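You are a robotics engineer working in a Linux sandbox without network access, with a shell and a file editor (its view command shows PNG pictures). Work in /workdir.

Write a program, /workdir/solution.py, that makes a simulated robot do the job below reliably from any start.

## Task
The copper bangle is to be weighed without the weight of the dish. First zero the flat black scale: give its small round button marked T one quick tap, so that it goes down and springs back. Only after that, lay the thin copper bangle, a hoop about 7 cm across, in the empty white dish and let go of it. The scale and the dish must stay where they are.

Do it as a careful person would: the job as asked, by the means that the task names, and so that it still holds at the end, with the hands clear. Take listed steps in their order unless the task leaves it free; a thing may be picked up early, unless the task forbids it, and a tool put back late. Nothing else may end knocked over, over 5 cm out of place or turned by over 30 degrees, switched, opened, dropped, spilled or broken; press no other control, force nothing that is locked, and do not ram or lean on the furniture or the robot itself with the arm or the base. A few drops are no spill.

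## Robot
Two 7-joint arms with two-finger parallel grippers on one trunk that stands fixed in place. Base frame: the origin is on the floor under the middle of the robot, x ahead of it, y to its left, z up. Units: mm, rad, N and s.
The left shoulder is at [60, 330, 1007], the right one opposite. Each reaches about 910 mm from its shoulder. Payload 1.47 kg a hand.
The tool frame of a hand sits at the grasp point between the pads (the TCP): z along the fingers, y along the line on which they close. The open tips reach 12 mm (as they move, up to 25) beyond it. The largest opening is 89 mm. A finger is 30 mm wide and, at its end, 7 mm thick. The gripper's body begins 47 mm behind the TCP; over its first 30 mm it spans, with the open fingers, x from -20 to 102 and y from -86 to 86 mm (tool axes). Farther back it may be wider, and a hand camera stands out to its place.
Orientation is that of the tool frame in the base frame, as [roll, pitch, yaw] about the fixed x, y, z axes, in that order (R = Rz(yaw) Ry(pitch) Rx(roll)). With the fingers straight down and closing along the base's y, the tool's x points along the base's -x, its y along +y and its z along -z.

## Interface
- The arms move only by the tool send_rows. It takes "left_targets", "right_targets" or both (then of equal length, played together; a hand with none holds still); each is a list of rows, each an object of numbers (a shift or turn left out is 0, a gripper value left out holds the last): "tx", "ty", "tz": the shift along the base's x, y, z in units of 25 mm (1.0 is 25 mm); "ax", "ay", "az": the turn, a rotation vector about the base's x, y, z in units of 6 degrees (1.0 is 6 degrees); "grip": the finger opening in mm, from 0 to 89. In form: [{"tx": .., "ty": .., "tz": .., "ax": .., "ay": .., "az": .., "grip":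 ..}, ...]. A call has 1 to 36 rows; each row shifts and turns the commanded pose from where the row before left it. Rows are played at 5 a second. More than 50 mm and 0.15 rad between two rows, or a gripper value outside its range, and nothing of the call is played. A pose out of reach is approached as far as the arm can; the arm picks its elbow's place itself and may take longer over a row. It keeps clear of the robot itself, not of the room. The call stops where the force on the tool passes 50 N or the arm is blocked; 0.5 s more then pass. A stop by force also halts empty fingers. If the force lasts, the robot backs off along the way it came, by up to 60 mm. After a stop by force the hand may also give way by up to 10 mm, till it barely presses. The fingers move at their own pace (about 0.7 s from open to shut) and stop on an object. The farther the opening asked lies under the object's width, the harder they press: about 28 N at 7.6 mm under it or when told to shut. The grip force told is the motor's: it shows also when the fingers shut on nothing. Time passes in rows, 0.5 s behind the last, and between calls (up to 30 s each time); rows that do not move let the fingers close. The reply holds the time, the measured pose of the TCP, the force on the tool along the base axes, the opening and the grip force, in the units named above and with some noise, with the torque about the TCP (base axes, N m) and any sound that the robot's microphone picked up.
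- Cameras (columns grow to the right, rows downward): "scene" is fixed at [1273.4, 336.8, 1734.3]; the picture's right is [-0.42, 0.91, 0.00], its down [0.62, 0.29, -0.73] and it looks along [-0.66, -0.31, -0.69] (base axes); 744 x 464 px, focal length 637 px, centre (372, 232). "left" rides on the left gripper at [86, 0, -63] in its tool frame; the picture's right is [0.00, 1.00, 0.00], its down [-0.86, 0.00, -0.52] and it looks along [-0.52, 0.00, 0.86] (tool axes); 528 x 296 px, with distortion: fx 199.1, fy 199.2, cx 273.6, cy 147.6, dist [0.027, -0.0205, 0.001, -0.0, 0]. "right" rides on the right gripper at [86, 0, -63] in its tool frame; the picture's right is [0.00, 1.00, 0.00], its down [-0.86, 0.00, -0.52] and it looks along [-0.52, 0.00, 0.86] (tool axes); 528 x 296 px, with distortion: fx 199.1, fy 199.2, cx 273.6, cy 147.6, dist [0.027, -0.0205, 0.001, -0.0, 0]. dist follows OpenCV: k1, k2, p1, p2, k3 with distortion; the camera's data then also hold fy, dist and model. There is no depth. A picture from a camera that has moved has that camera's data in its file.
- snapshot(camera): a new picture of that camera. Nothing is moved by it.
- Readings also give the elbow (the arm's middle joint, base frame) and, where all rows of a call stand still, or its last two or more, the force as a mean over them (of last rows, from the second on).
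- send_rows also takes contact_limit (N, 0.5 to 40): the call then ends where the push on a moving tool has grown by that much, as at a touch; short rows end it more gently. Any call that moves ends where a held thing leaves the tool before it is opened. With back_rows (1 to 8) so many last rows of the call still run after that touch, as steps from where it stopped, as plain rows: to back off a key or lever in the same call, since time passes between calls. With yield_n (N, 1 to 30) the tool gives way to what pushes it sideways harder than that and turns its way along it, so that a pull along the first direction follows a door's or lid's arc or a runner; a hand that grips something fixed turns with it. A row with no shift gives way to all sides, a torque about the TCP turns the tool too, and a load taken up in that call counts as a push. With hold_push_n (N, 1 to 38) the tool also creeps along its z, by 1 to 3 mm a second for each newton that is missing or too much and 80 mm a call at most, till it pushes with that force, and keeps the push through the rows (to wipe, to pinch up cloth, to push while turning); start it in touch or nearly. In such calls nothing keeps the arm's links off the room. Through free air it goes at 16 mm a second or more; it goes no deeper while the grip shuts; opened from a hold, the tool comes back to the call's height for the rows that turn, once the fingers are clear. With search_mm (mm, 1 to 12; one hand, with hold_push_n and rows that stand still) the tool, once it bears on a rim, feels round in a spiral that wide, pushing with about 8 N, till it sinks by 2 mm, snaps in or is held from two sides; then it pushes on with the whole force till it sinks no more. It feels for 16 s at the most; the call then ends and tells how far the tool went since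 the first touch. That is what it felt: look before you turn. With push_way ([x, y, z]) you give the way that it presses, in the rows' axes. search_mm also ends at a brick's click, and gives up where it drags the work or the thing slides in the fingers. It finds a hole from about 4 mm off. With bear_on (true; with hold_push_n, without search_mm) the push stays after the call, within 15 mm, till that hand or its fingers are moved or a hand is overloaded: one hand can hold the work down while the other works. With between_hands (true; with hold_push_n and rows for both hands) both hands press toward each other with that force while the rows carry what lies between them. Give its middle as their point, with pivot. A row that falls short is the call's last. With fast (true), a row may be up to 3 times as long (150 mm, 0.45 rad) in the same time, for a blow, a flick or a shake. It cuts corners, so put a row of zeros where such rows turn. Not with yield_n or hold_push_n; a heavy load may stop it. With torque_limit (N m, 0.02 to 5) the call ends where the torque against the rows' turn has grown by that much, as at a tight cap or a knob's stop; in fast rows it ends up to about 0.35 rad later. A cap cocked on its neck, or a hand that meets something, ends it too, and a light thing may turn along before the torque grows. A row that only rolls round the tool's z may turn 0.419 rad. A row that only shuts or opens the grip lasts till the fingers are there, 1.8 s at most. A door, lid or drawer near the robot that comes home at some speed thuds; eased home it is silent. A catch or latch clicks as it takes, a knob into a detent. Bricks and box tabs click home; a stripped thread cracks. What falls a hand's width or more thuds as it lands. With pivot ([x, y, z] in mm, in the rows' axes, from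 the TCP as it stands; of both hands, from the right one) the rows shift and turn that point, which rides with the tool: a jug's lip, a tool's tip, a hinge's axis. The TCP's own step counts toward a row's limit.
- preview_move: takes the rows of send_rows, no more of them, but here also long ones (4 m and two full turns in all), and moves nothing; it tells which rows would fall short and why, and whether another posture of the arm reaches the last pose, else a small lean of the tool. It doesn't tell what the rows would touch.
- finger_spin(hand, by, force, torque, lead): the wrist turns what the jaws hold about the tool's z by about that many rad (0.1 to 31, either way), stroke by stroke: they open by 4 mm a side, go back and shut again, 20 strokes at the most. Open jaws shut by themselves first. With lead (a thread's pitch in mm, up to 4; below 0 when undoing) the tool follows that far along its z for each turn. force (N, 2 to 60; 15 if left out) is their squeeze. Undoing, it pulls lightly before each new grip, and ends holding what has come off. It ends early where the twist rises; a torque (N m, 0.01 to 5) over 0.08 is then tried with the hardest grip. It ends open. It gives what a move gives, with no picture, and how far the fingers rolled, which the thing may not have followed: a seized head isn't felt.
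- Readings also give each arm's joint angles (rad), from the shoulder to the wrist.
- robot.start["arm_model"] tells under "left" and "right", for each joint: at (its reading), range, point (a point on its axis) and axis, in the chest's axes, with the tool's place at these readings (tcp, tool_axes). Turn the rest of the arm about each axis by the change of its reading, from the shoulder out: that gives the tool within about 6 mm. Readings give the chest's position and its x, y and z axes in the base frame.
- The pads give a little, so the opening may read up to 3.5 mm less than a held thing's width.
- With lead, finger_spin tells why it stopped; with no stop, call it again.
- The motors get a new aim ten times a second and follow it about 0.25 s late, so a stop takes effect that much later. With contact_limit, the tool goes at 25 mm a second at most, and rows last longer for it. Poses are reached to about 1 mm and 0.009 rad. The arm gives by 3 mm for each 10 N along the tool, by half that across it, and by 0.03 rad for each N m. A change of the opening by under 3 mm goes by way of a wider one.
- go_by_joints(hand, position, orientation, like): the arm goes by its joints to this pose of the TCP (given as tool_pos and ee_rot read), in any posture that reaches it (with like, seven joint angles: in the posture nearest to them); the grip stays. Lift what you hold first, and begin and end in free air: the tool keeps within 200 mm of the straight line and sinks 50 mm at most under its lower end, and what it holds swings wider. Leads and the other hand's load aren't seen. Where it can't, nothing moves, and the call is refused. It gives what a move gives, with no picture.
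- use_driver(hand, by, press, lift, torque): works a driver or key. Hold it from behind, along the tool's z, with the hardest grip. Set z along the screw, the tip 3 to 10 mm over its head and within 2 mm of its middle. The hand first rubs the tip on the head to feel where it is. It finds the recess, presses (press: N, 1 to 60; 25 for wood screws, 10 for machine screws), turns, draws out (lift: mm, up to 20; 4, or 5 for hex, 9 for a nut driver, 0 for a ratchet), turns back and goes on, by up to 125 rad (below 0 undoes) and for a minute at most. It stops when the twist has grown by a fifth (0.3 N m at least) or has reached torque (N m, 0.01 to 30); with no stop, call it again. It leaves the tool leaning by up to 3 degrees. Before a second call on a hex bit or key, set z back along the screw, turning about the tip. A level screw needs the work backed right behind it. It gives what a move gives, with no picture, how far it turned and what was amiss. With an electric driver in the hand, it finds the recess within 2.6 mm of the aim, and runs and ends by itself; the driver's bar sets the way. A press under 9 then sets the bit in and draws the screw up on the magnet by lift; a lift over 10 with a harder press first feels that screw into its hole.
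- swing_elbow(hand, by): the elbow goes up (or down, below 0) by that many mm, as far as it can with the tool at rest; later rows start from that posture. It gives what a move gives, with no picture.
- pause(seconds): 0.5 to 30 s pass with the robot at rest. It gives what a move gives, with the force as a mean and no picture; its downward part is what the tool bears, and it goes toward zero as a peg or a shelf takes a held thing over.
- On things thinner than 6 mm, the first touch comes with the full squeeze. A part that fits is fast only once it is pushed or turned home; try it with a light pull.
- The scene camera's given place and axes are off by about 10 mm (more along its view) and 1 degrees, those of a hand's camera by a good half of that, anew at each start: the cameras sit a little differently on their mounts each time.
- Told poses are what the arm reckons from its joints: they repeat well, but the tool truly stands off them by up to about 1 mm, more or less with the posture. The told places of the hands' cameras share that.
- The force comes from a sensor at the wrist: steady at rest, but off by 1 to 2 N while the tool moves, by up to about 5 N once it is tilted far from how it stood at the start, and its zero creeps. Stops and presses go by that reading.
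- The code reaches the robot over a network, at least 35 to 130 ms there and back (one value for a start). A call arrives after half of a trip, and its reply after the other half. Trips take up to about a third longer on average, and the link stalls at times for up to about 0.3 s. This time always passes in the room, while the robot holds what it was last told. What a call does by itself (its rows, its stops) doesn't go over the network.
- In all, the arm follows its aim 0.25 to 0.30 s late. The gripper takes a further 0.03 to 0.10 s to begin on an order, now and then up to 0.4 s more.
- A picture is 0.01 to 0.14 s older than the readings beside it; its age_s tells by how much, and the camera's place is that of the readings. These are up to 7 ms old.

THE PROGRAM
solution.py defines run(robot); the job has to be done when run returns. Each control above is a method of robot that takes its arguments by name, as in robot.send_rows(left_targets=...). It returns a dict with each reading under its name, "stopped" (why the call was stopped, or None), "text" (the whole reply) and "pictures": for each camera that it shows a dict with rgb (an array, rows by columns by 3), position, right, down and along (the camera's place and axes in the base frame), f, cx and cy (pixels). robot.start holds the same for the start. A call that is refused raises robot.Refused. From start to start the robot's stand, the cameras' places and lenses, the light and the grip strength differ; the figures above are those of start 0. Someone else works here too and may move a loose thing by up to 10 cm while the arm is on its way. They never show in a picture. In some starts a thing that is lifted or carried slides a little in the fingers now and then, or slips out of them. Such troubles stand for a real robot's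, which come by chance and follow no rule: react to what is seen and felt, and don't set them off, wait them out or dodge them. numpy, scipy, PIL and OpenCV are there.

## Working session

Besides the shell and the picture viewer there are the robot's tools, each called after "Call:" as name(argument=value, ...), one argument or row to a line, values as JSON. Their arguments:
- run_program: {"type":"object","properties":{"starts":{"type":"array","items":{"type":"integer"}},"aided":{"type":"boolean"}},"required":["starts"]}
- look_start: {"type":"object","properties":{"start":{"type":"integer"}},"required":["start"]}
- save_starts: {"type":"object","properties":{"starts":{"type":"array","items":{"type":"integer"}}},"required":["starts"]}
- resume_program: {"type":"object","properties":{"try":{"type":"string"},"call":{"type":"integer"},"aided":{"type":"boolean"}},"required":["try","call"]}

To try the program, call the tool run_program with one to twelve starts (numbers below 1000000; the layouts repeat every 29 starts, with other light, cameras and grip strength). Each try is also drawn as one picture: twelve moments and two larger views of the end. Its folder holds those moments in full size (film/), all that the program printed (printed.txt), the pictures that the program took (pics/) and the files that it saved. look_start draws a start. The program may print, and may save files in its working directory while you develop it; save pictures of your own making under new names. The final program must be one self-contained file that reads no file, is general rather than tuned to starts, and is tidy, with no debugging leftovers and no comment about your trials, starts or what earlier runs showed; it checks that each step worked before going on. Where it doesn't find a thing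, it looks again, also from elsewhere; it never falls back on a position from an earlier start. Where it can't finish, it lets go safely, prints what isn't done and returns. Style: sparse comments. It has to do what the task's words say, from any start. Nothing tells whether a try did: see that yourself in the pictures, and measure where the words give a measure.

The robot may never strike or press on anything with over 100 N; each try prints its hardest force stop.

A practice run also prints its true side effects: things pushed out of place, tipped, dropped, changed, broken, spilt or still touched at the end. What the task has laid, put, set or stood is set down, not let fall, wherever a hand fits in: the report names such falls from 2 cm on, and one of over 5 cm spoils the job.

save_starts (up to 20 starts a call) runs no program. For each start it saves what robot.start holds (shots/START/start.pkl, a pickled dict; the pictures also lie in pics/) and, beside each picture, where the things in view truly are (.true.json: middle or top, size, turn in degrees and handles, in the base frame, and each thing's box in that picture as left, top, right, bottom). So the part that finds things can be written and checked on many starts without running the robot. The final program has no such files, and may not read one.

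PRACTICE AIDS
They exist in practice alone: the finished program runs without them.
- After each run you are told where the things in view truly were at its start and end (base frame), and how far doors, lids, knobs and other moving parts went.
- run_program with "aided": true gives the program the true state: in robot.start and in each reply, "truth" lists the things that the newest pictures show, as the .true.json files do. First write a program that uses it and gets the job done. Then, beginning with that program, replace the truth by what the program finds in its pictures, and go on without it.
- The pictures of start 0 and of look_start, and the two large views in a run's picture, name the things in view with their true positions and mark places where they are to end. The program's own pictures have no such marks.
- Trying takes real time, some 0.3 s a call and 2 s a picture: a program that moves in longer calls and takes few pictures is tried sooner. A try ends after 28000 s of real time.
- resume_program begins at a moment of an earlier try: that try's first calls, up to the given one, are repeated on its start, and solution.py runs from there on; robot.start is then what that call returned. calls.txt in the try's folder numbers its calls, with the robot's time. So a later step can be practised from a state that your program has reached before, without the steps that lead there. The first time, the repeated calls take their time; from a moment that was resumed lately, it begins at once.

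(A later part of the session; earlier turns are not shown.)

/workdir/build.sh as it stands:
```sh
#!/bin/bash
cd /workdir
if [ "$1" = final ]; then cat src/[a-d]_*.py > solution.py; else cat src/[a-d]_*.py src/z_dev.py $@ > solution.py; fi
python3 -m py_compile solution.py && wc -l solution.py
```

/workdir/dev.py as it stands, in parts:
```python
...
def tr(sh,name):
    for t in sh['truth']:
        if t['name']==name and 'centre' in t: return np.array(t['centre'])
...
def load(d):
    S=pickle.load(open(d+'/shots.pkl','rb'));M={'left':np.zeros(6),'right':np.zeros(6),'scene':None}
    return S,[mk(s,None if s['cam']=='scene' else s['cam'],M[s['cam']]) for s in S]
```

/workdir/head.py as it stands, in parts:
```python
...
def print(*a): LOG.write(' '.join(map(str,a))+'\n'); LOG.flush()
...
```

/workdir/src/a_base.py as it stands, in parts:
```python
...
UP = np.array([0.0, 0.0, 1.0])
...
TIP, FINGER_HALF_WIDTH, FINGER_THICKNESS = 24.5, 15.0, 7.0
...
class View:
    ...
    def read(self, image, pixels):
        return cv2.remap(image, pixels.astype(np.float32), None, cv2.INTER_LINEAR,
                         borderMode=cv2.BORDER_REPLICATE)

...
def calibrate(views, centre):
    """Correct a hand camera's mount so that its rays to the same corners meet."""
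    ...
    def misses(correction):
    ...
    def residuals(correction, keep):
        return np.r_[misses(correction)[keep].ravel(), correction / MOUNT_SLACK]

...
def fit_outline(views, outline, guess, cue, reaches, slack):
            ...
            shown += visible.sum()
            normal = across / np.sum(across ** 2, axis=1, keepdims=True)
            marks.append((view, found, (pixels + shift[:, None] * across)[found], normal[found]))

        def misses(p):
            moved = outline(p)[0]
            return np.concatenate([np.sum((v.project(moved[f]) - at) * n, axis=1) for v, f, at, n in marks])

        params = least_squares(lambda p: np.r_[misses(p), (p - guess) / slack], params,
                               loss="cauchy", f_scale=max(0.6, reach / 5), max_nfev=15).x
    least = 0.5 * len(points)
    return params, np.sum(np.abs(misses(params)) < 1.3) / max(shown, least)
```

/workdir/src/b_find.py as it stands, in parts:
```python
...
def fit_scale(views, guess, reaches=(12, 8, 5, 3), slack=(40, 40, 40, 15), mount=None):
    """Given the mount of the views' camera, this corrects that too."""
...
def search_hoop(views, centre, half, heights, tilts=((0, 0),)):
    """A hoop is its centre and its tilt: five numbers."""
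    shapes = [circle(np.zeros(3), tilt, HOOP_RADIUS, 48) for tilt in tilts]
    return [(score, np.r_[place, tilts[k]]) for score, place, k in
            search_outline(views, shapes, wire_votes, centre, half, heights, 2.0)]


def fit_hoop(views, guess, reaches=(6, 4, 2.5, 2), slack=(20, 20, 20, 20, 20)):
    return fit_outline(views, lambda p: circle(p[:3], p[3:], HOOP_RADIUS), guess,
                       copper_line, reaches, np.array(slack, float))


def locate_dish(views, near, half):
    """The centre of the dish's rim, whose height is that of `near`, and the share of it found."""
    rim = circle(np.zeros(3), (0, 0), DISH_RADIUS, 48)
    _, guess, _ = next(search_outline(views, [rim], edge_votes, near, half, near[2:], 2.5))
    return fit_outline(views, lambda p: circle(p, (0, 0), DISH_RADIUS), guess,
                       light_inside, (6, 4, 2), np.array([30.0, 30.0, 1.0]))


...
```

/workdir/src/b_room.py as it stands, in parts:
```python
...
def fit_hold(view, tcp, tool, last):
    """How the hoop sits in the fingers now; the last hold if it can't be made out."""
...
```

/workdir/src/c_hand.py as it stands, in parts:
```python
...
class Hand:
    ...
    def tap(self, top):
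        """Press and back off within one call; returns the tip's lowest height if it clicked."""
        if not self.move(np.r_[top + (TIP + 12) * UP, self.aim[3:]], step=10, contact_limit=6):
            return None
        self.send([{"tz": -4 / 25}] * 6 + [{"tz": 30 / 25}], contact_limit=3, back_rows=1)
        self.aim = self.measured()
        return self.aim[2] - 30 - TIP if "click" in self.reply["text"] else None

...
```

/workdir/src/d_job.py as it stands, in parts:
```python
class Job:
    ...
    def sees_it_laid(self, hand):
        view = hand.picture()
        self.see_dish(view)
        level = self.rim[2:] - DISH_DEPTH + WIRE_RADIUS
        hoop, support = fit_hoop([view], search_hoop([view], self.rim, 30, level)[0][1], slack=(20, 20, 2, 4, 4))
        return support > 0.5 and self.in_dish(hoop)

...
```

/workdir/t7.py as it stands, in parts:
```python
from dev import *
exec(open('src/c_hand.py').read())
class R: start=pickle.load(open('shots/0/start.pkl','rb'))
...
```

Call:
run_program(
  starts=[15,16,17,18,19,20,21,22],
  aided=true,
)

```text
start 15: the program ran to its end; ended at 92 s after 56 calls; force stops 0; side effects: none; picture: runs/009_start15/film.png
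truly, at the start (base frame, mm): bench scale tare button middle [584.0, -225.0, 769.0], slid to -0.0 (shut 0.0, open 2.0); copper bangle middle [597.0, 250.0, 756.0], turned -90.0 degrees; trinket dish top [698.0, -170.0, 775.0], turned -90.0 degrees; bench scale middle [670.0, -170.0, 759.0], turned -90.0 degrees; trinket dish middle [698.0, -170.0, 779.0], turned -90.0 degrees; turquoise shell pendant middle [580.0, 132.0, 757.0], turned -90.0 degrees; malachite sun pendant middle [585.0, 78.0, 758.0], turned -90.0 degrees; drop charm middle [577.0, 163.0, 756.0], turned -90.0 degrees; lapis sun pendant middle [585.0, 23.0, 758.0], turned -90.0 degrees; dolphin charm middle [586.0, 153.0, 756.0], turned -90.0 degrees; green stone pendant middle [581.0, 185.0, 759.0], turned -90.0 degrees; shell charm middle [602.0, 148.0, 756.0], turned -90.0 degrees; linen liner middle [602.0, 150.0, 753.0], turned -90.0 degrees; linen liner middle [602.0, 48.0, 754.0], turned -90.0 degrees; seahorse charm middle [609.0, 158.0, 758.0], turned -90.0 degrees; copper sun charm middle [616.0, 135.0, 758.0], turned -90.0 degrees
truly, at the end (base frame, mm): bench scale tare button middle [584.0, -225.0, 769.0], slid to -0.0 (shut 0.0, open 2.0); copper bangle middle [699.0, -170.0, 777.0], turned 14.0 degrees; trinket dish top [697.0, -169.0, 775.0], turned -90.0 degrees; bench scale middle [670.0, -170.0, 759.0], turned -90.0 degrees; trinket dish middle [697.0, -169.0, 779.0], turned -90.0 degrees; linen liner middle [604.0, 253.0, 754.0], turned -90.0 degrees; copper sun necklace middle [691.0, 334.0, 753.0], turned -90.0 degrees; green stone pendant middle [581.0, 185.0, 759.0], turned -90.0 degrees; drop charm middle [577.0, 163.0, 756.0], turned -90.0 degrees; wide plain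 copper ring middle [677.0, 251.0, 765.0], turned -90.0 degrees; lapis pendant middle [622.0, 182.0, 758.0], turned -90.0 degrees; dolphin charm middle [586.0, 153.0, 756.0], turned -90.0 degrees; jasper copper ring middle [690.0, 275.0, 757.0], turned -90.0 degrees; seahorse charm middle [609.0, 158.0, 758.0], turned -90.0 degrees; turquoise shell pendant middle [580.0, 132.0, 757.0], turned -90.0 degrees
truly, parts that move: bench scale tare button slides from 0 (shut) to 2 (open) mm: -0 at the start, -0 to -0 on the way, -0 at the end
The scale is zeroed and the bangle lies in the dish.

start 16: the program ran to its end; ended at 93 s after 57 calls; force stops 0; side effects: none; picture: runs/009_start16/film.png
truly, at the start (base frame, mm): bench scale tare button middle [584.0, -175.0, 769.0], slid to -0.0 (shut 0.0, open 2.0); copper bangle middle [597.0, 300.0, 756.0], turned -90.0 degrees; trinket dish top [698.0, -120.0, 775.0], turned -90.0 degrees; bench scale middle [670.0, -120.0, 759.0], turned -90.0 degrees; trinket dish middle [698.0, -120.0, 779.0], turned -90.0 degrees; turquoise shell pendant middle [580.0, 182.0, 757.0], turned -90.0 degrees; drop charm middle [577.0, 213.0, 756.0], turned -90.0 degrees; green stone pendant middle [581.0, 235.0, 759.0], turned -90.0 degrees; dolphin charm middle [586.0, 203.0, 756.0], turned -90.0 degrees; malachite sun pendant middle [585.0, 128.0, 758.0], turned -90.0 degrees; shell charm middle [602.0, 198.0, 756.0], turned -90.0 degrees; linen liner middle [602.0, 200.0, 753.0], turned -90.0 degrees; seahorse charm middle [609.0, 208.0, 758.0], turned -90.0 degrees; copper sun charm middle [616.0, 185.0, 758.0], turned -90.0 degrees; lapis sun pendant middle [585.0, 73.0, 758.0], turned -90.0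 degrees; lapis pendant middle [622.0, 232.0, 758.0], turned -90.0 degrees
truly, at the end (base frame, mm): bench scale tare button middle [584.0, -175.0, 769.0], slid to -0.0 (shut 0.0, open 2.0); copper bangle middle [697.0, -120.0, 777.0], turned 19.0 degrees; trinket dish top [695.0, -118.0, 775.0], turned -90.0 degrees; bench scale middle [670.0, -120.0, 759.0], turned -90.0 degrees; trinket dish middle [695.0, -118.0, 779.0], turned -90.0 degrees; linen liner middle [603.0, 303.0, 754.0], turned -90.0 degrees; green stone pendant middle [581.0, 235.0, 759.0], turned -90.0 degrees; drop charm middle [577.0, 213.0, 756.0], turned -90.0 degrees; copper sun necklace middle [691.0, 384.0, 753.0], turned -90.0 degrees; dolphin charm middle [586.0, 203.0, 756.0], turned -90.0 degrees; lapis pendant middle [622.0, 232.0, 758.0], turned -90.0 degrees; turquoise shell pendant middle [580.0, 182.0, 757.0], turned -90.0 degrees; seahorse charm middle [609.0, 208.0, 758.0], turned -90.0 degrees; wide plain copper ring middle [677.0, 301.0, 765.0], turned -90.0 degrees; shell charm middle [602.0, 198.0, 756.0], turned -90.0 degrees; linen liner middle [602.0, 200.0, 753.0], turned -90.0 degrees
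truly, parts that move: bench scale tare button slides from 0 (shut) to 2 (open) mm: -0 at the start, -0 to -0 on the way, -0 at the end
The scale is zeroed and the bangle lies in the dish.

start 17: the program ran to its end; ended at 107 s after 68 calls; force stops 0; side effects: none; picture: runs/009_start17/film.png
truly, at the start (base frame, mm): bench scale tare button middle [534.0, -225.0, 769.0], slid to -0.0 (shut 0.0, open 2.0); copper bangle middle [547.0, 250.0, 756.0], turned -90.0 degrees; trinket dish top [648.0, -170.0, 775.0], turned -90.0 degrees; bench scale middle [620.0, -170.0, 759.0], turned -90.0 degrees; trinket dish middle [648.0, -170.0, 779.0], turned -90.0 degrees; turquoise shell pendant middle [530.0, 132.0, 757.0], turned -90.0 degrees; malachite sun pendant middle [535.0, 78.0, 758.0], turned -90.0 degrees; dolphin charm middle [536.0, 153.0, 756.0], turned -90.0 degrees; green stone pendant middle [531.0, 185.0, 759.0], turned -90.0 degrees; shell charm middle [552.0, 148.0, 756.0], turned -90.0 degrees; linen liner middle [552.0, 150.0, 753.0], turned -90.0 degrees; seahorse charm middle [559.0, 158.0, 758.0], turned -90.0 degrees; copper sun charm middle [566.0, 135.0, 758.0], turned -90.0 degrees; lapis sun pendant middle [535.0, 23.0, 758.0], turned -90.0 degrees; linen liner middle [552.0, 48.0, 754.0], turned -90.0 degrees; fish bead middle [576.0, 112.0, 757.0], turned -90.0 degrees
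truly, at the end (base frame, mm): bench scale tare button middle [534.0, -225.0, 769.0], slid to -0.0 (shut 0.0, open 2.0); copper bangle middle [649.0, -170.0, 777.0], turned 22.0 degrees; trinket dish top [648.0, -170.0, 775.0], turned -90.0 degrees; bench scale middle [620.0, -170.0, 759.0], turned -90.0 degrees; trinket dish middle [648.0, -170.0, 779.0], turned -90.0 degrees; beaded ring earring middle [533.0, 405.0, 752.0], turned -90.0 degrees; beaded ring earring middle [534.0, 378.0, 752.0], turned -90.0 degrees; fluted hoop earring middle [536.0, 460.0, 751.0], turned -90.0 degrees; fluted hoop earring middle [538.0, 491.0, 751.0], turned -90.0 degrees; wire heart earring middle [583.0, 403.0, 752.0], turned -90.0 degrees; wire heart earring middle [584.0, 368.0, 753.0], turned -90.0 degrees; rose quartz earring middle [593.0, 455.0, 754.0], turned -90.0 degrees; linen liner middle [551.0, 252.0, 754.0], turned -90.0 degrees; rose quartz earring middle [586.0, 508.0, 754.0], turned -90.0 degrees; copper sun necklace middle [641.0, 334.0, 753.0], turned -90.0 degrees; oval hoop earring middle [638.0, 378.0, 752.0], turned -90.0 degrees
truly, parts that move: bench scale tare button slides from 0 (shut) to 2 (open) mm: -0 at the start, -0 to -0 on the way, -0 at the end
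The scale is zeroed and the bangle lies in the dish.

start 18: the program ran to its end; ended at 93 s after 56 calls; force stops 0; side effects: none; picture: runs/009_start18/film.png
truly, at the start (base frame, mm): bench scale tare button middle [584.0, -225.0, 769.0], slid to -0.0 (shut 0.0, open 2.0); copper bangle middle [597.0, 250.0, 756.0], turned -90.0 degrees; trinket dish top [698.0, -170.0, 775.0], turned -90.0 degrees; bench scale middle [670.0, -170.0, 759.0], turned -90.0 degrees; trinket dish middle [698.0, -170.0, 779.0], turned -90.0 degrees; turquoise shell pendant middle [580.0, 132.0, 757.0], turned -90.0 degrees; malachite sun pendant middle [585.0, 78.0, 758.0], turned -90.0 degrees; dolphin charm middle [586.0, 153.0, 756.0], turned -90.0 degrees; green stone pendant middle [581.0, 185.0, 759.0], turned -90.0 degrees; shell charm middle [602.0, 148.0, 756.0], turned -90.0 degrees; lapis sun pendant middle [585.0, 23.0, 758.0], turned -90.0 degrees; linen liner middle [602.0, 150.0, 753.0], turned -90.0 degrees; seahorse charm middle [609.0, 158.0, 758.0], turned -90.0 degrees; linen liner middle [602.0, 48.0, 754.0], turned -90.0 degrees; copper sun charm middle [616.0, 135.0, 758.0], turned -90.0 degrees; fish bead middle [626.0, 112.0, 757.0], turned -90.0 degrees
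truly, at the end (base frame, mm): bench scale tare button middle [584.0, -225.0, 769.0], slid to -0.0 (shut 0.0, open 2.0); copper bangle middle [697.0, -168.0, 777.0], turned 23.0 degrees; trinket dish top [696.0, -168.0, 775.0], turned -90.0 degrees; bench scale middle [670.0, -170.0, 759.0], turned -90.0 degrees; trinket dish middle [696.0, -168.0, 779.0], turned -90.0 degrees; beaded ring earring middle [583.0, 405.0, 752.0], turned -90.0 degrees; beaded ring earring middle [584.0, 378.0, 752.0], turned -90.0 degrees; fluted hoop earring middle [586.0, 460.0, 751.0], turned -90.0 degrees; fluted hoop earring middle [588.0, 491.0, 751.0], turned -90.0 degrees; wire heart earring middle [634.0, 368.0, 753.0], turned -90.0 degrees; wire heart earring middle [633.0, 403.0, 752.0], turned -90.0 degrees; rose quartz earring middle [643.0, 455.0, 754.0], turned -90.0 degrees; linen liner middle [601.0, 252.0, 754.0], turned -90.0 degrees; rose quartz earring middle [636.0, 508.0, 754.0], turned -90.0 degrees; copper sun necklace middle [691.0, 334.0, 753.0], turned -90.0 degrees; green stone pendant middle [581.0, 185.0, 759.0], turned -90.0 degrees
truly, parts that move: bench scale tare button slides from 0 (shut) to 2 (open) mm: -0 at the start, -0 to -0 on the way, -0 at the end
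The scale is zeroed and the bangle lies in the dish.

start 19: the program ran to its end; ended at 91 s after 56 calls; force stops 0; side effects: none; picture: runs/009_start19/film.png
truly, at the start (base frame, mm): bench scale tare button middle [534.0, -225.0, 769.0], slid to -0.0 (shut 0.0, open 2.0); copper bangle middle [547.0, 250.0, 756.0], turned -90.0 degrees; trinket dish top [648.0, -170.0, 775.0], turned -90.0 degrees; bench scale middle [620.0, -170.0, 759.0], turned -90.0 degrees; trinket dish middle [648.0, -170.0, 779.0], turned -90.0 degrees; green stone pendant middle [531.0, 185.0, 759.0], turned -90.0 degrees; turquoise shell pendant middle [530.0, 132.0, 757.0], turned -90.0 degrees; dolphin charm middle [536.0, 153.0, 756.0], turned -90.0 degrees; seahorse charm middle [559.0, 158.0, 758.0], turned -90.0 degrees; linen liner middle [552.0, 150.0, 753.0], turned -90.0 degrees; malachite sun pendant middle [535.0, 78.0, 758.0], turned -90.0 degrees; lapis pendant middle [572.0, 182.0, 758.0], turned -90.0 degrees; copper sun charm middle [566.0, 135.0, 758.0], turned -90.0 degrees; linen liner middle [552.0, 252.0, 754.0], turned -90.0 degrees; fish bead middle [576.0, 112.0, 757.0], turned -90.0 degrees; enamel charm middle [591.0, 128.0, 756.0], turned -90.0 degrees
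truly, at the end (base frame, mm): bench scale tare button middle [534.0, -225.0, 769.0], slid to -0.0 (shut 0.0, open 2.0); copper bangle middle [650.0, -171.0, 777.0], turned 13.0 degrees; trinket dish top [648.0, -170.0, 775.0], turned -90.0 degrees; bench scale middle [620.0, -170.0, 759.0], turned -90.0 degrees; trinket dish middle [648.0, -170.0, 779.0], turned -90.0 degrees; beaded ring earring middle [533.0, 405.0, 752.0], turned -90.0 degrees; beaded ring earring middle [534.0, 378.0, 752.0], turned -90.0 degrees; fluted hoop earring middle [536.0, 460.0, 751.0], turned -90.0 degrees; fluted hoop earring middle [538.0, 491.0, 751.0], turned -90.0 degrees; wire heart earring middle [584.0, 368.0, 753.0], turned -90.0 degrees; wire heart earring middle [583.0, 403.0, 752.0], turned -90.0 degrees; rose quartz earring middle [593.0, 455.0, 754.0], turned -90.0 degrees; linen liner middle [552.0, 252.0, 754.0], turned -90.0 degrees; rose quartz earring middle [586.0, 508.0, 754.0], turned -90.0 degrees; copper sun necklace middle [641.0, 334.0, 753.0], turned -90.0 degrees; oval hoop earring middle [638.0, 378.0, 752.0], turned -90.0 degrees
truly, parts that move: bench scale tare button slides from 0 (shut) to 2 (open) mm: -0 at the start, -0 to -0 on the way, -0 at the end
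The scale is zeroed and the bangle lies in the dish.

start 20: the program ran to its end; ended at 97 s after 56 calls; force stops 0; side effects: none; picture: runs/009_start20/film.png
truly, at the start (base frame, mm): bench scale tare button middle [584.0, -225.0, 769.0], slid to -0.0 (shut 0.0, open 2.0); copper bangle middle [597.0, 250.0, 756.0], turned -90.0 degrees; trinket dish top [698.0, -170.0, 775.0], turned -90.0 degrees; bench scale middle [670.0, -170.0, 759.0], turned -90.0 degrees; trinket dish middle [698.0, -170.0, 779.0], turned -90.0 degrees; turquoise shell pendant middle [580.0, 132.0, 757.0], turned -90.0 degrees; drop charm middle [577.0, 163.0, 756.0], turned -90.0 degrees; green stone pendant middle [581.0, 185.0, 759.0], turned -90.0 degrees; malachite sun pendant middle [585.0, 78.0, 758.0], turned -90.0 degrees; dolphin charm middle [586.0, 153.0, 756.0], turned -90.0 degrees; shell charm middle [602.0, 148.0, 756.0], turned -90.0 degrees; lapis sun pendant middle [585.0, 23.0, 758.0], turned -90.0 degrees; linen liner middle [602.0, 150.0, 753.0], turned -90.0 degrees; seahorse charm middle [609.0, 158.0, 758.0], turned -90.0 degrees; linen liner middle [602.0, 48.0, 754.0], turned -90.0 degrees; copper sun charm middle [616.0, 135.0, 758.0], turned -90.0 degrees
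truly, at the end (base frame, mm): bench scale tare button middle [584.0, -225.0, 769.0], slid to -0.0 (shut 0.0, open 2.0); copper bangle middle [700.0, -171.0, 777.0], turned 24.0 degrees; trinket dish top [698.0, -170.0, 775.0], turned -90.0 degrees; bench scale middle [670.0, -170.0, 759.0], turned -90.0 degrees; trinket dish middle [698.0, -170.0, 779.0], turned -90.0 degrees; linen liner middle [602.0, 252.0, 754.0], turned -90.0 degrees; copper sun necklace middle [691.0, 334.0, 753.0], turned -90.0 degrees; green stone pendant middle [581.0, 185.0, 759.0], turned -90.0 degrees; drop charm middle [577.0, 163.0, 756.0], turned -90.0 degrees; lapis pendant middle [622.0, 182.0, 758.0], turned -90.0 degrees; dolphin charm middle [586.0, 153.0, 756.0], turned -90.0 degrees
truly, parts that move: bench scale tare button slides from 0 (shut) to 2 (open) mm: -0 at the start, -0 to -0 on the way, -0 at the end
The scale is zeroed and the bangle lies in the dish.

start 21: the program ran to its end; ended at 93 s after 56 calls; force stops 0; side effects: none; picture: runs/009_start21/film.png
truly, at the start (base frame, mm): bench scale tare button middle [534.0, -225.0, 769.0], slid to -0.0 (shut 0.0, open 2.0); copper bangle middle [547.0, 250.0, 756.0], turned -90.0 degrees; trinket dish top [648.0, -170.0, 775.0], turned -90.0 degrees; bench scale middle [620.0, -170.0, 759.0], turned -90.0 degrees; trinket dish middle [648.0, -170.0, 779.0], turned -90.0 degrees; wide plain copper ring middle [627.0, 251.0, 765.0], turned -90.0 degrees; peridot copper ring middle [666.0, 233.0, 761.0], turned -90.0 degrees; amethyst copper ring middle [647.0, 248.0, 757.0], turned -90.0 degrees; smoky quartz sun charm middle [627.0, 182.0, 757.0], turned -90.0 degrees; malachite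 copper ring middle [689.0, 225.0, 765.0], turned -90.0 degrees; carnelian copper ring middle [688.0, 263.0, 766.0], turned -91.0 degrees; jasper copper ring middle [640.0, 275.0, 757.0], turned -90.0 degrees; lapis pendant middle [572.0, 182.0, 758.0], turned -90.0 degrees; moonstone silver ring middle [666.0, 261.0, 757.0], turned -90.0 degrees; linen liner middle [661.0, 252.0, 754.0], turned -90.0 degrees; garnet sun charm middle [643.0, 166.0, 757.0], turned -90.0 degrees
truly, at the end (base frame, mm): bench scale tare button middle [534.0, -225.0, 769.0], slid to -0.0 (shut 0.0, open 2.0); copper bangle middle [650.0, -171.0, 777.0], turned 19.0 degrees; trinket dish top [648.0, -170.0, 775.0], turned -90.0 degrees; bench scale middle [620.0, -170.0, 759.0], turned -90.0 degrees; trinket dish middle [648.0, -170.0, 779.0], turned -90.0 degrees; beaded ring earring middle [533.0, 405.0, 752.0], turned -90.0 degrees; beaded ring earring middle [534.0, 378.0, 752.0], turned -90.0 degrees; fluted hoop earring middle [536.0, 460.0, 751.0], turned -90.0 degrees; fluted hoop earring middle [538.0, 491.0, 751.0], turned -90.0 degrees; wire heart earring middle [583.0, 403.0, 752.0], turned -90.0 degrees; wire heart earring middle [584.0, 368.0, 753.0], turned -90.0 degrees; rose quartz earring middle [593.0, 455.0, 754.0], turned -90.0 degrees; linen liner middle [553.0, 253.0, 754.0], turned -90.0 degrees; rose quartz earring middle [586.0, 508.0, 754.0], turned -90.0 degrees; copper sun necklace middle [641.0, 334.0, 753.0], turned -90.0 degrees; oval hoop earring middle [638.0, 378.0, 752.0], turned -90.0 degrees
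truly, parts that move: bench scale tare button slides from 0 (shut) to 2 (open) mm: -0 at the start, -0 to -0 on the way, -0 at the end
The scale is zeroed and the bangle lies in the dish.

start 22: the program ran to its end; ended at 92 s after 56 calls; force stops 0; side effects: none; picture: runs/009_start22/film.png
truly, at the start (base frame, mm): bench scale tare button middle [584.0, -225.0, 769.0], slid to -0.0 (shut 0.0, open 2.0); copper bangle middle [597.0, 250.0, 756.0], turned -90.0 degrees; trinket dish top [698.0, -170.0, 775.0], turned -90.0 degrees; bench scale middle [670.0, -170.0, 759.0], turned -90.0 degrees; trinket dish middle [698.0, -170.0, 779.0], turned -90.0 degrees; turquoise shell pendant middle [580.0, 132.0, 757.0], turned -90.0 degrees; malachite sun pendant middle [585.0, 78.0, 758.0], turned -90.0 degrees; drop charm middle [577.0, 163.0, 756.0], turned -90.0 degrees; dolphin charm middle [586.0, 153.0, 756.0], turned -90.0 degrees; green stone pendant middle [581.0, 185.0, 759.0], turned -90.0 degrees; lapis sun pendant middle [585.0, 23.0, 758.0], turned -90.0 degrees; shell charm middle [602.0, 148.0, 756.0], turned -90.0 degrees; linen liner middle [602.0, 150.0, 753.0], turned -90.0 degrees; linen liner middle [602.0, 48.0, 754.0], turned -90.0 degrees; seahorse charm middle [609.0, 158.0, 758.0], turned -90.0 degrees; copper sun charm middle [616.0, 135.0, 758.0], turned -90.0 degrees
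truly, at the end (base frame, mm): bench scale tare button middle [584.0, -225.0, 769.0], slid to -0.0 (shut 0.0, open 2.0); copper bangle middle [700.0, -171.0, 777.0], turned 14.0 degrees; trinket dish top [698.0, -170.0, 775.0], turned -90.0 degrees; bench scale middle [670.0, -170.0, 759.0], turned -90.0 degrees; trinket dish middle [698.0, -170.0, 779.0], turned -90.0 degrees; linen liner middle [601.0, 252.0, 754.0], turned -90.0 degrees; green stone pendant middle [581.0, 185.0, 759.0], turned -90.0 degrees; drop charm middle [577.0, 163.0, 756.0], turned -90.0 degrees; wide plain copper ring middle [677.0, 251.0, 765.0], turned -90.0 degrees; lapis pendant middle [622.0, 182.0, 758.0], turned -90.0 degrees; dolphin charm middle [586.0, 153.0, 756.0], turned -90.0 degrees; jasper copper ring middle [690.0, 275.0, 757.0], turned -90.0 degrees; seahorse charm middle [609.0, 158.0, 758.0], turned -90.0 degrees; turquoise shell pendant middle [580.0, 132.0, 757.0], turned -90.0 degrees; linen liner middle [602.0, 150.0, 753.0], turned -90.0 degrees; shell charm middle [602.0, 148.0, 756.0], turned -90.0 degrees
truly, parts that move: bench scale tare button slides from 0 (shut) to 2 (open) mm: -0 at the start, -0 to -0 on the way, -0 at the end
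The scale is zeroed and the bangle lies in the dish.
```

```bash
cd /workdir
for s in 15 16 17 18 19 20 21 22; do echo "== $s"; grep -E "tap |calibrate|pinch|fit_hoop|REFUSED|left the|thud|short" runs/009_start$s/log.txt | cut -c1-90 | sed 's/ [0-9.]*s$//' | tr '\n' '|'; echo; done; sed -n '/calibrate/,$p' runs/009_start17/log.txt | cut -c1-170 | head -48
```

```text
== 15
  tap 768.40 [ 586.3 -226.3  767.2]|  calibrate True mount [ 3.4 -2.2 -5.6  0.  -0.2 -0.2]|  fit_hoop ([597.4 249.4 757.4   0.7   0.1] 0.90) |  fit_hoop ([597.1 249.4 757.4   0.8   0.1] 0.92) |  pinch True [624.7 268.5 757.6]|  fit_hoop ([ 698.3 -172.5  776.    -2.6    1.9] 0.93) |
== 16
  tap 767.70 [ 586.6 -175.7  768.3]|  calibrate True mount [-0.8 -3.9  2.7  0.2 -0.7 -0.1]|  fit_hoop ([596.7 298.8 756.6   0.7  -0.5] 0.91) |  fit_hoop ([596.3 299.4 756.6   0.7  -0.5] 0.93) |  pinch True [624.  317.9 757.1]|  fit_hoop ([ 695.9 -122.5  775.5   -3.     1.1] 0.93) |
== 17
  tap 767.90 [ 535.5 -224.1  765.5]|  calibrate True mount [-0.3 -2.1 -2.9 -0.4  0.5  0.5]|  fit_hoop ([547.3 249.1 754.3   0.4   0.2] 0.89) |  fit_hoop ([547.9 249.3 754.2   0.4   0.2] 0.91) |  pinch True [576.2 265.8 754.3]|  fit_hoop ([ 647.3 -173.5  770.8   -4.9    0.2] 0.94) |  calibrate True mount [-0.5 -1.4 -7.7 -0.4  0.1 -0.2]|  fit_hoop ([ 648.9 -169.2  778.4   -0.7   -1.6] 0.92) |
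== 18
  tap 768.50 [ 584.3 -227.8  767.3]|  calibrate True mount [-3.6  1.9 -1.5  0.3 -0.5  0.5]|  fit_hoop ([597.1 250.6 756.2   0.5   0.9] 0.90) |  fit_hoop ([596.7 250.8 756.2   0.5   0.9] 0.90) |  pinch True [626.  267.3 755.9]|  fit_hoop ([ 696.5 -169.3  775.3   -3.3    1.1] 0.93) |
== 19
  tap 767.40 [ 535.8 -225.5  768.9]|  calibrate True mount [ -1.4   1.6 -11.3   0.    0.   -0.2]|  fit_hoop ([548.  249.4 755.9  -0.1   1. ] 0.89) |  fit_hoop ([547.7 249.6 755.9  -0.1   1. ] 0.90) |  pinch True [575.4 268.6 755.4]|  fit_hoop ([ 650.1 -173.9  774.6   -4.1    2.6] 0.93) |
== 20
  tap 770.40 [ 586.4 -223.8  769.3]|  calibrate True mount [-2.7 -1.8  2.9  0.  -0.2  0.1]|  fit_hoop ([597.5 249.2 755.9   0.7  -0.9] 0.93) |  fit_hoop ([597.5 249.7 755.9   0.7  -0.8] 0.93) |  pinch True [626.4 265.9 756.6]|  fit_hoop ([ 699.4 -174.   774.3   -2.8    0.5] 0.95) |
== 21
  tap 768.10 [ 534.4 -223.9  768.8]|  calibrate True mount [-3.6  4.   8.9 -0.2  0.5 -0.2]|  fit_hoop ([548.1 249.8 755.1   0.3  -0.6] 0.91) |  fit_hoop ([548.  249.7 755.    0.3   1.5] 0.90) |  pinch True [577.  266.5 755.5]|  fit_hoop ([ 649.6 -172.8  772.5   -4.9    1.6] 0.91) |
== 22
  tap 766.90 [ 584.7 -226.2  766.2]|  calibrate True mount [  3.3  -6.6 -10.6  -0.2   0.2  -0. ]|  fit_hoop ([596.3 250.5 755.6   0.1   0.3] 0.92) |  fit_hoop ([596.2 250.8 755.5   0.1   0.3] 0.93) |  pinch True [623.6 269.7 755.5]|  fit_hoop ([ 698.2 -172.6  773.    -2.8    1.9] 0.93) |
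  calibrate True mount [-0.3 -2.1 -2.9 -0.4  0.5  0.5] 0.3s
  search_hoop ((0.89 [548.  250.  752.9   0.    0. ]) (0.34 [532.  204.  782.9   0.  -38. ]) (0.33 [512.  202.  746.9 -32.9  19. ]))  0.3s
  fit_hoop ([547.3 249.1 754.3   0.4   0.2] 0.89)  0.1s
34 se l 55.0 [576.7, 265.8, 830.0] [0.0, -0.3, -0.2] 20.0 
35 snap 14 left [('copper bangle', [547.0, 250.0, 756.0], 0), ('trinket dish', [648.0, -170.0, 779.0], 0)]
  fit_hoop ([547.9 249.3 754.2   0.4   0.2] 0.91)  0.0s
36 se l 58.8 [577.4, 266.0, 787.4] [0.1, 0.2, -0.2] 20.0 
37 se l 61.7 [577.3, 266.1, 778.9] [-0.1, -0.2, 0.5] 20.0 ["stopped in row 12 (left hand): the force on the tool changed by as much as was asked; the commanded pose now l
38 se l 62.5 [577.4, 266.1, 778.8] [-0.5, 0.0, 1.9] 19.6 
39 se l 63.7 [577.1, 266.2, 778.6] [1.1, 0.2, 2.0] 8.8 
  pinch True [576.2 265.8 754.3] 0.0s
  pick True  0.6s
40 se l 65.3 [576.8, 265.5, 827.2] [0.2, 0.0, -0.6] 8.8 
41 snap 15 left [('copper bangle', [549.0, 249.0, 805.0], 0), ('trinket dish', [648.0, -170.0, 779.0], 0)]
  fit_hold [-0.2 -2.9]  0.0s
  laying_pose [ 629.8 -153.7  804.   229.7   -5.2   -6.1]  0.1s
42 se l 67.1 [591.0, 162.0, 828.0] [0.3, 0.1, -0.2] 8.8 
43 snap 16 left [('copper bangle', [574.0, 134.0, 806.0], 2), ('trinket dish', [648.0, -170.0, 779.0], 0)]
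  fit_hold [-0.6 -3.6]  0.0s
  laying_pose [ 629.9 -153.8  803.9  229.7   -5.2   -6.1]  0.1s
44 se l 69.0 [602.7, 55.4, 827.7] [0.1, 0.0, -0.2] 8.8 
45 snap 17 left [('copper bangle', [601.0, 22.0, 805.0], 4), ('trinket dish', [648.0, -170.0, 779.0], 0)]
  fit_hold [ 5.7 -2. ]  0.0s
  laying_pose [ 627.3 -151.5  807.6  229.7   -5.2   -6.1]  0.1s
46 se l 70.8 [614.2, -48.2, 827.6] [0.0, 0.1, -0.3] 8.8 
47 snap 18 left [('copper bangle', [629.0, -79.0, 807.0], 4), ('trinket dish', [648.0, -170.0, 779.0], 0)]
  fit_hold [ 3.4 -1.6]  0.0s
  locate_dish ([ 648.7 -168.3  788.5] 0.80)  0.0s
  laying_pose [ 629.3 -151.8  804.3  229.8   -7.1   -8.4]  0.1s
48 se l 72.7 [628.4, -151.9, 828.7] [0.0, -0.1, -0.4] 8.8 
49 snap 19 left [('copper bangle', [657.0, -175.0, 812.0], 7), ('trinket dish', [648.0, -170.0, 779.0], 0)]
  fit_hold [ 4.6 -2. ]  0.1s
  locate_dish ([ 648.4 -170.3  787.2] 1.00)  0.1s
  laying_pose [ 627.8 -152.7  807.5  229.6   -4.5   -5.3]  0.1s
50 se l 74.5 [627.1, -153.1, 815.8] [0.1, 0.3, -0.5] 8.8 
51 se l 76.7 [627.0, -152.8, 807.7] [0.1, 0.2, -0.4] 8.8 
52 se l 78.0 [628.1, -153.3, 808.5] [0.0, -0.3, 0.1] 13.6 
53 se l 79.8 [622.9, -149.0, 868.1] [0.2, 0.0, -0.4] 13.6 
54 snap 20 left [('copper bangle', [649.0, -170.0, 777.0], 0), ('trinket dish', [648.0, -170.0, 779.0], 0)]
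  locate_dish ([ 648.2 -169.3  787.7] 1.00)  0.0s
  search_hoop ((0.95 [ 648.2 -169.3  777.9    0.     0. ]) (0.23 [ 666.2 -197.3  777.9    0.     0. ]) (0.12 [ 618.2 -147.3  777.9    0.     0. ]))  0.0s
  fit_hoop ([ 647.3 -173.5  770.8   -4.9    0.2] 0.94)  0.0s
  sees_it_laid False  0.1s
55 se l 81.5 [594.2, -125.4, 987.4] [0.0, -0.3, -0.2] 13.6 
56 go l 86.6 [399.6, 400.2, 986.9] [0.0, 0.0, 0.0] 13.6 
57 go r 91.7 [657.7, -182.3, 930.4] [0.3, 0.1, 0.2] 0.0 
58 snap 21 right [('copper bangle', [649.0, -170.0, 777.0], 0), ('trinket dish', [648.0, -170.0, 779.0], 0)]
  search_hoop ((0.99 [ 647.4 -168.   770.9    6.   -10.4]) (0.40 [ 535.4 -170.   764.9   10.4   -6. ]) (0.35 [ 775.4 -238.   794.9   19.    32.9]))  0.2s
```

```bash
cd /workdir && cat > ed.py <<'EOF'
def sub(f,a,b):
    f='/workdir/src/'+f;s=open(f).read();assert s.count(a)==1,(f,a,s.count(a));open(f,'w').write(s.replace(a,b))
EOF
python3 - <<'EOF'
from ed import sub
sub('a_base.py','''        params = least_squares(lambda p: np.r_[misses(p), (p - guess) / slack], params,
                               loss="cauchy", f_scale=max(0.6, reach / 5), max_nfev=15).x
''','''        def residuals(p):
            miss, tolerance = misses(p), max(0.6, reach / 5)
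            return np.r_[np.sign(miss) * tolerance * np.sqrt(np.log1p((miss / tolerance) ** 2)), (p - guess) / slack]

        params = least_squares(residuals, params, max_nfev=15).x
''')
sub('d_job.py','slack=(20, 20, 2, 4, 4))','slack=(20, 20, 0.3, 1, 1))')
EOF
cat > t8.py <<'EOF'
from dev import *
for d in sorted(glob.glob('runs/009*')):
    S,V=load(d);i=[k for k,s in enumerate(S) if s['cam']=='left'];vs=[V[k] for k in i[:5]]
    c=tr(S[i[1]],'copper bangle')
    calibrate(vs,c+[3,-2,4]);h,s=fit_hoop(vs,np.r_[c+[1,1,-3],0,0])
    out='%s %s %.2f'%(d[9:],h-np.r_[c,0,0],s)
    h2,s=fit_hoop([V[i[5]]],h,slack=(20,20,.2,.2,.2));out+=' over %s %.2f'%((h2-h)[:3],s)
    k=i[-1];rim=tr(S[k],'trinket dish')+[0,0,11];r,s=locate_dish([V[k]],rim,110);out+=' dish %s %.2f'%(r-rim,s)
    g=search_hoop([V[k]],r,30,np.array([778.]))[0][1];h,s=fit_hoop([V[k]],g,slack=(20,20,.3,1,1));out+=' laid %s %.2f'%(h-np.r_[tr(S[k],'copper bangle'),0,0],s)
    out+='\n    holds'
    for k in i[6:-1]:
        rd=S[k]['read'];T=Rotation.from_euler('xyz',rd['left_ee_rot']).as_matrix();hold=fit_hold(V[k],np.array(rd['left_tool_pos']),T,np.zeros(2))
        c=(tr(S[k],'copper bangle')-rd['left_tool_pos'])@T
        out+=' %s/%.1f'%(hold,np.degrees(np.arctan2(c[2]-22.5,c[1]+1.5)))
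    i=[k for k,s in enumerate(S) if s['cam']=='right'][1:5];sc=np.r_[tr(S[i[0]],'bench scale')+[0,0,9],0]
    p,s=fit_scale([V[k] for k in i],fit_scale([V[i[0]-1]],sc)[0],(20,14,10,6,4,3),mount=V[i[0]].mount);out+=' scale %s %.2f'%(p-sc,s)
    print(out)
EOF
python3 t8.py; ./build.sh
```

```text
start15 [ 0.4 -0.6  1.4  0.8 -0. ] 0.90 over [-0.3 -0.1 -0. ] 0.92 dish [0.3 0.3 0.9] 1.00 laid [-0.4 -1.2  1.  -0.8  0.6] 0.90
    holds [ 1.1 -2.6]/-0.1 [ 1.9 -2.2]/0.5 [ 1.9 -3.6]/0.7 [ 2.  -0.9]/3.1 [ 5.4 -2.2]/4.8 scale [ 0.3  0.  -3.9  0.1] 0.98
start16 [-0.3 -1.2  0.9  0.7 -0.6] 0.91 over [-0.4  0.7 -0. ] 0.93 dish [ 0.2 -0.6  0.6] 1.00 laid [-0.8 -1.3  1.  -0.9  0.4] 0.91
    holds [ 1.1 -2.2]/-0.8 [ 6.  -2.5]/2.6 [ 9.6 -1.6]/7.2 [ 9.5 -1.8]/6.5 [ 9.9 -2. ]/7.1 scale [ 1.1 -0.6 -2.6 -0.2] 0.99
start17 [ 0.3 -0.9 -1.5  0.5  0.1] 0.89 over [ 0.6  0.1 -0. ] 0.89 dish [ 0.2  0.8 -1.8] 1.00 laid [ 0.1 -0.2  0.9  0.1 -0.4] 0.88
    holds [ 2.1 -3.5]/-0.3 [ 2.8 -3.1]/-0.9 [ 5.8 -2.1]/2.2 [ 4.2 -1.5]/1.8 [ 5.  -2.1]/1.4 scale [ 0.3  0.8 -5.5 -0.3] 0.96
start18 [0.1 0.6 0.1 0.4 1. ] 0.91 over [-0.4  0.2 -0. ] 0.92 dish [-0.2  2.9  0.7] 1.00 laid [-0.1  0.4  1.  -1.   0.4] 0.90
    holds [ 1.  -2.4]/-0.2 [ 1.4 -3. ]/-0.0 [ 1.2 -2.5]/-0.7 [ 0.7 -1.8]/-0.3 [ 1.  -3.3]/0.7 scale [-0.9 -1.9 -3.2  0.1] 0.96
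start19 [ 1.  -0.5 -0.3 -0.3  1. ] 0.89 over [-0.2  0.2 -0. ] 0.89 dish [1.6 0.2 0.4] 1.00 laid [ 1.  -1.   1.  -0.6  0.4] 0.90
    holds [ 1.5 -2.7]/0.6 [ 2.5 -2.9]/-0.7 [ 2.3 -2.7]/0.1 [ 0.7 -1.7]/0.3 [ 1.4 -2.9]/0.8 scale [ 0.   0.1 -2.1  0. ] 1.00
start20 [ 0.4 -0.8 -0.3  0.7 -1. ] 0.92 over [ 0.1  0.7 -0. ] 0.93 dish [ 0.4 -0.4 -1.4] 0.99 laid [-0.2 -0.6  0.9 -0.1  0.1] 0.90
    holds [ 2.2 -2.5]/-0.2 [ 2.8 -2.4]/-0.2 [ 4.2 -1.5]/1.5 [ 6.9 -1.4]/4.3 [ 6.5 -1.9]/5.0 scale [ 1.4  1.  -1.7 -0.3] 0.99
start21 [ 1.1 -0.2 -1.   0.5 -0.8] 0.92 over [-0.1 -0.2  0. ] 0.92 dish [ 1.3  1.1 -0.9] 1.00 laid [ 0.8  0.8  0.9 -0.3  0. ] 0.86
    holds [ 0.3 -2.1]/-2.1 [ 0.9 -3.2]/-2.4 [ 0.8 -2.4]/-2.2 [-0.1 -1.1]/-1.5 [ 0.5 -2.4]/-0.9 scale [-0.4  0.9 -2.3 -0.2] 0.99
start22 [-0.7  0.5 -0.3  0.1  0.4] 0.92 over [-0.2  0.1 -0.1] 0.93 dish [-0.8  1.6 -1.4] 1.00 laid [-1.   1.4  0.9  0.1  0.3] 0.88
    holds [ 0.8 -1.1]/-0.2 [ 2.5 -2.4]/-1.0 [ 3.  -3.1]/-0.3 [ 1.2 -1.4]/-0.7 [ 1.2 -2.3]/-0.3 scale [-0.1 -1.  -4.6  0. ] 0.96
904 solution.py
```

```bash
cd /workdir && python3 - <<'EOF'
from ed import sub
sub('c_hand.py','(TIP + 12) * UP','(TIP + 16) * UP')
sub('c_hand.py','] * 6 + [{"tz": 30','] * 7 + [{"tz": 30')
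EOF
./build.sh
```

```text
904 solution.py
```

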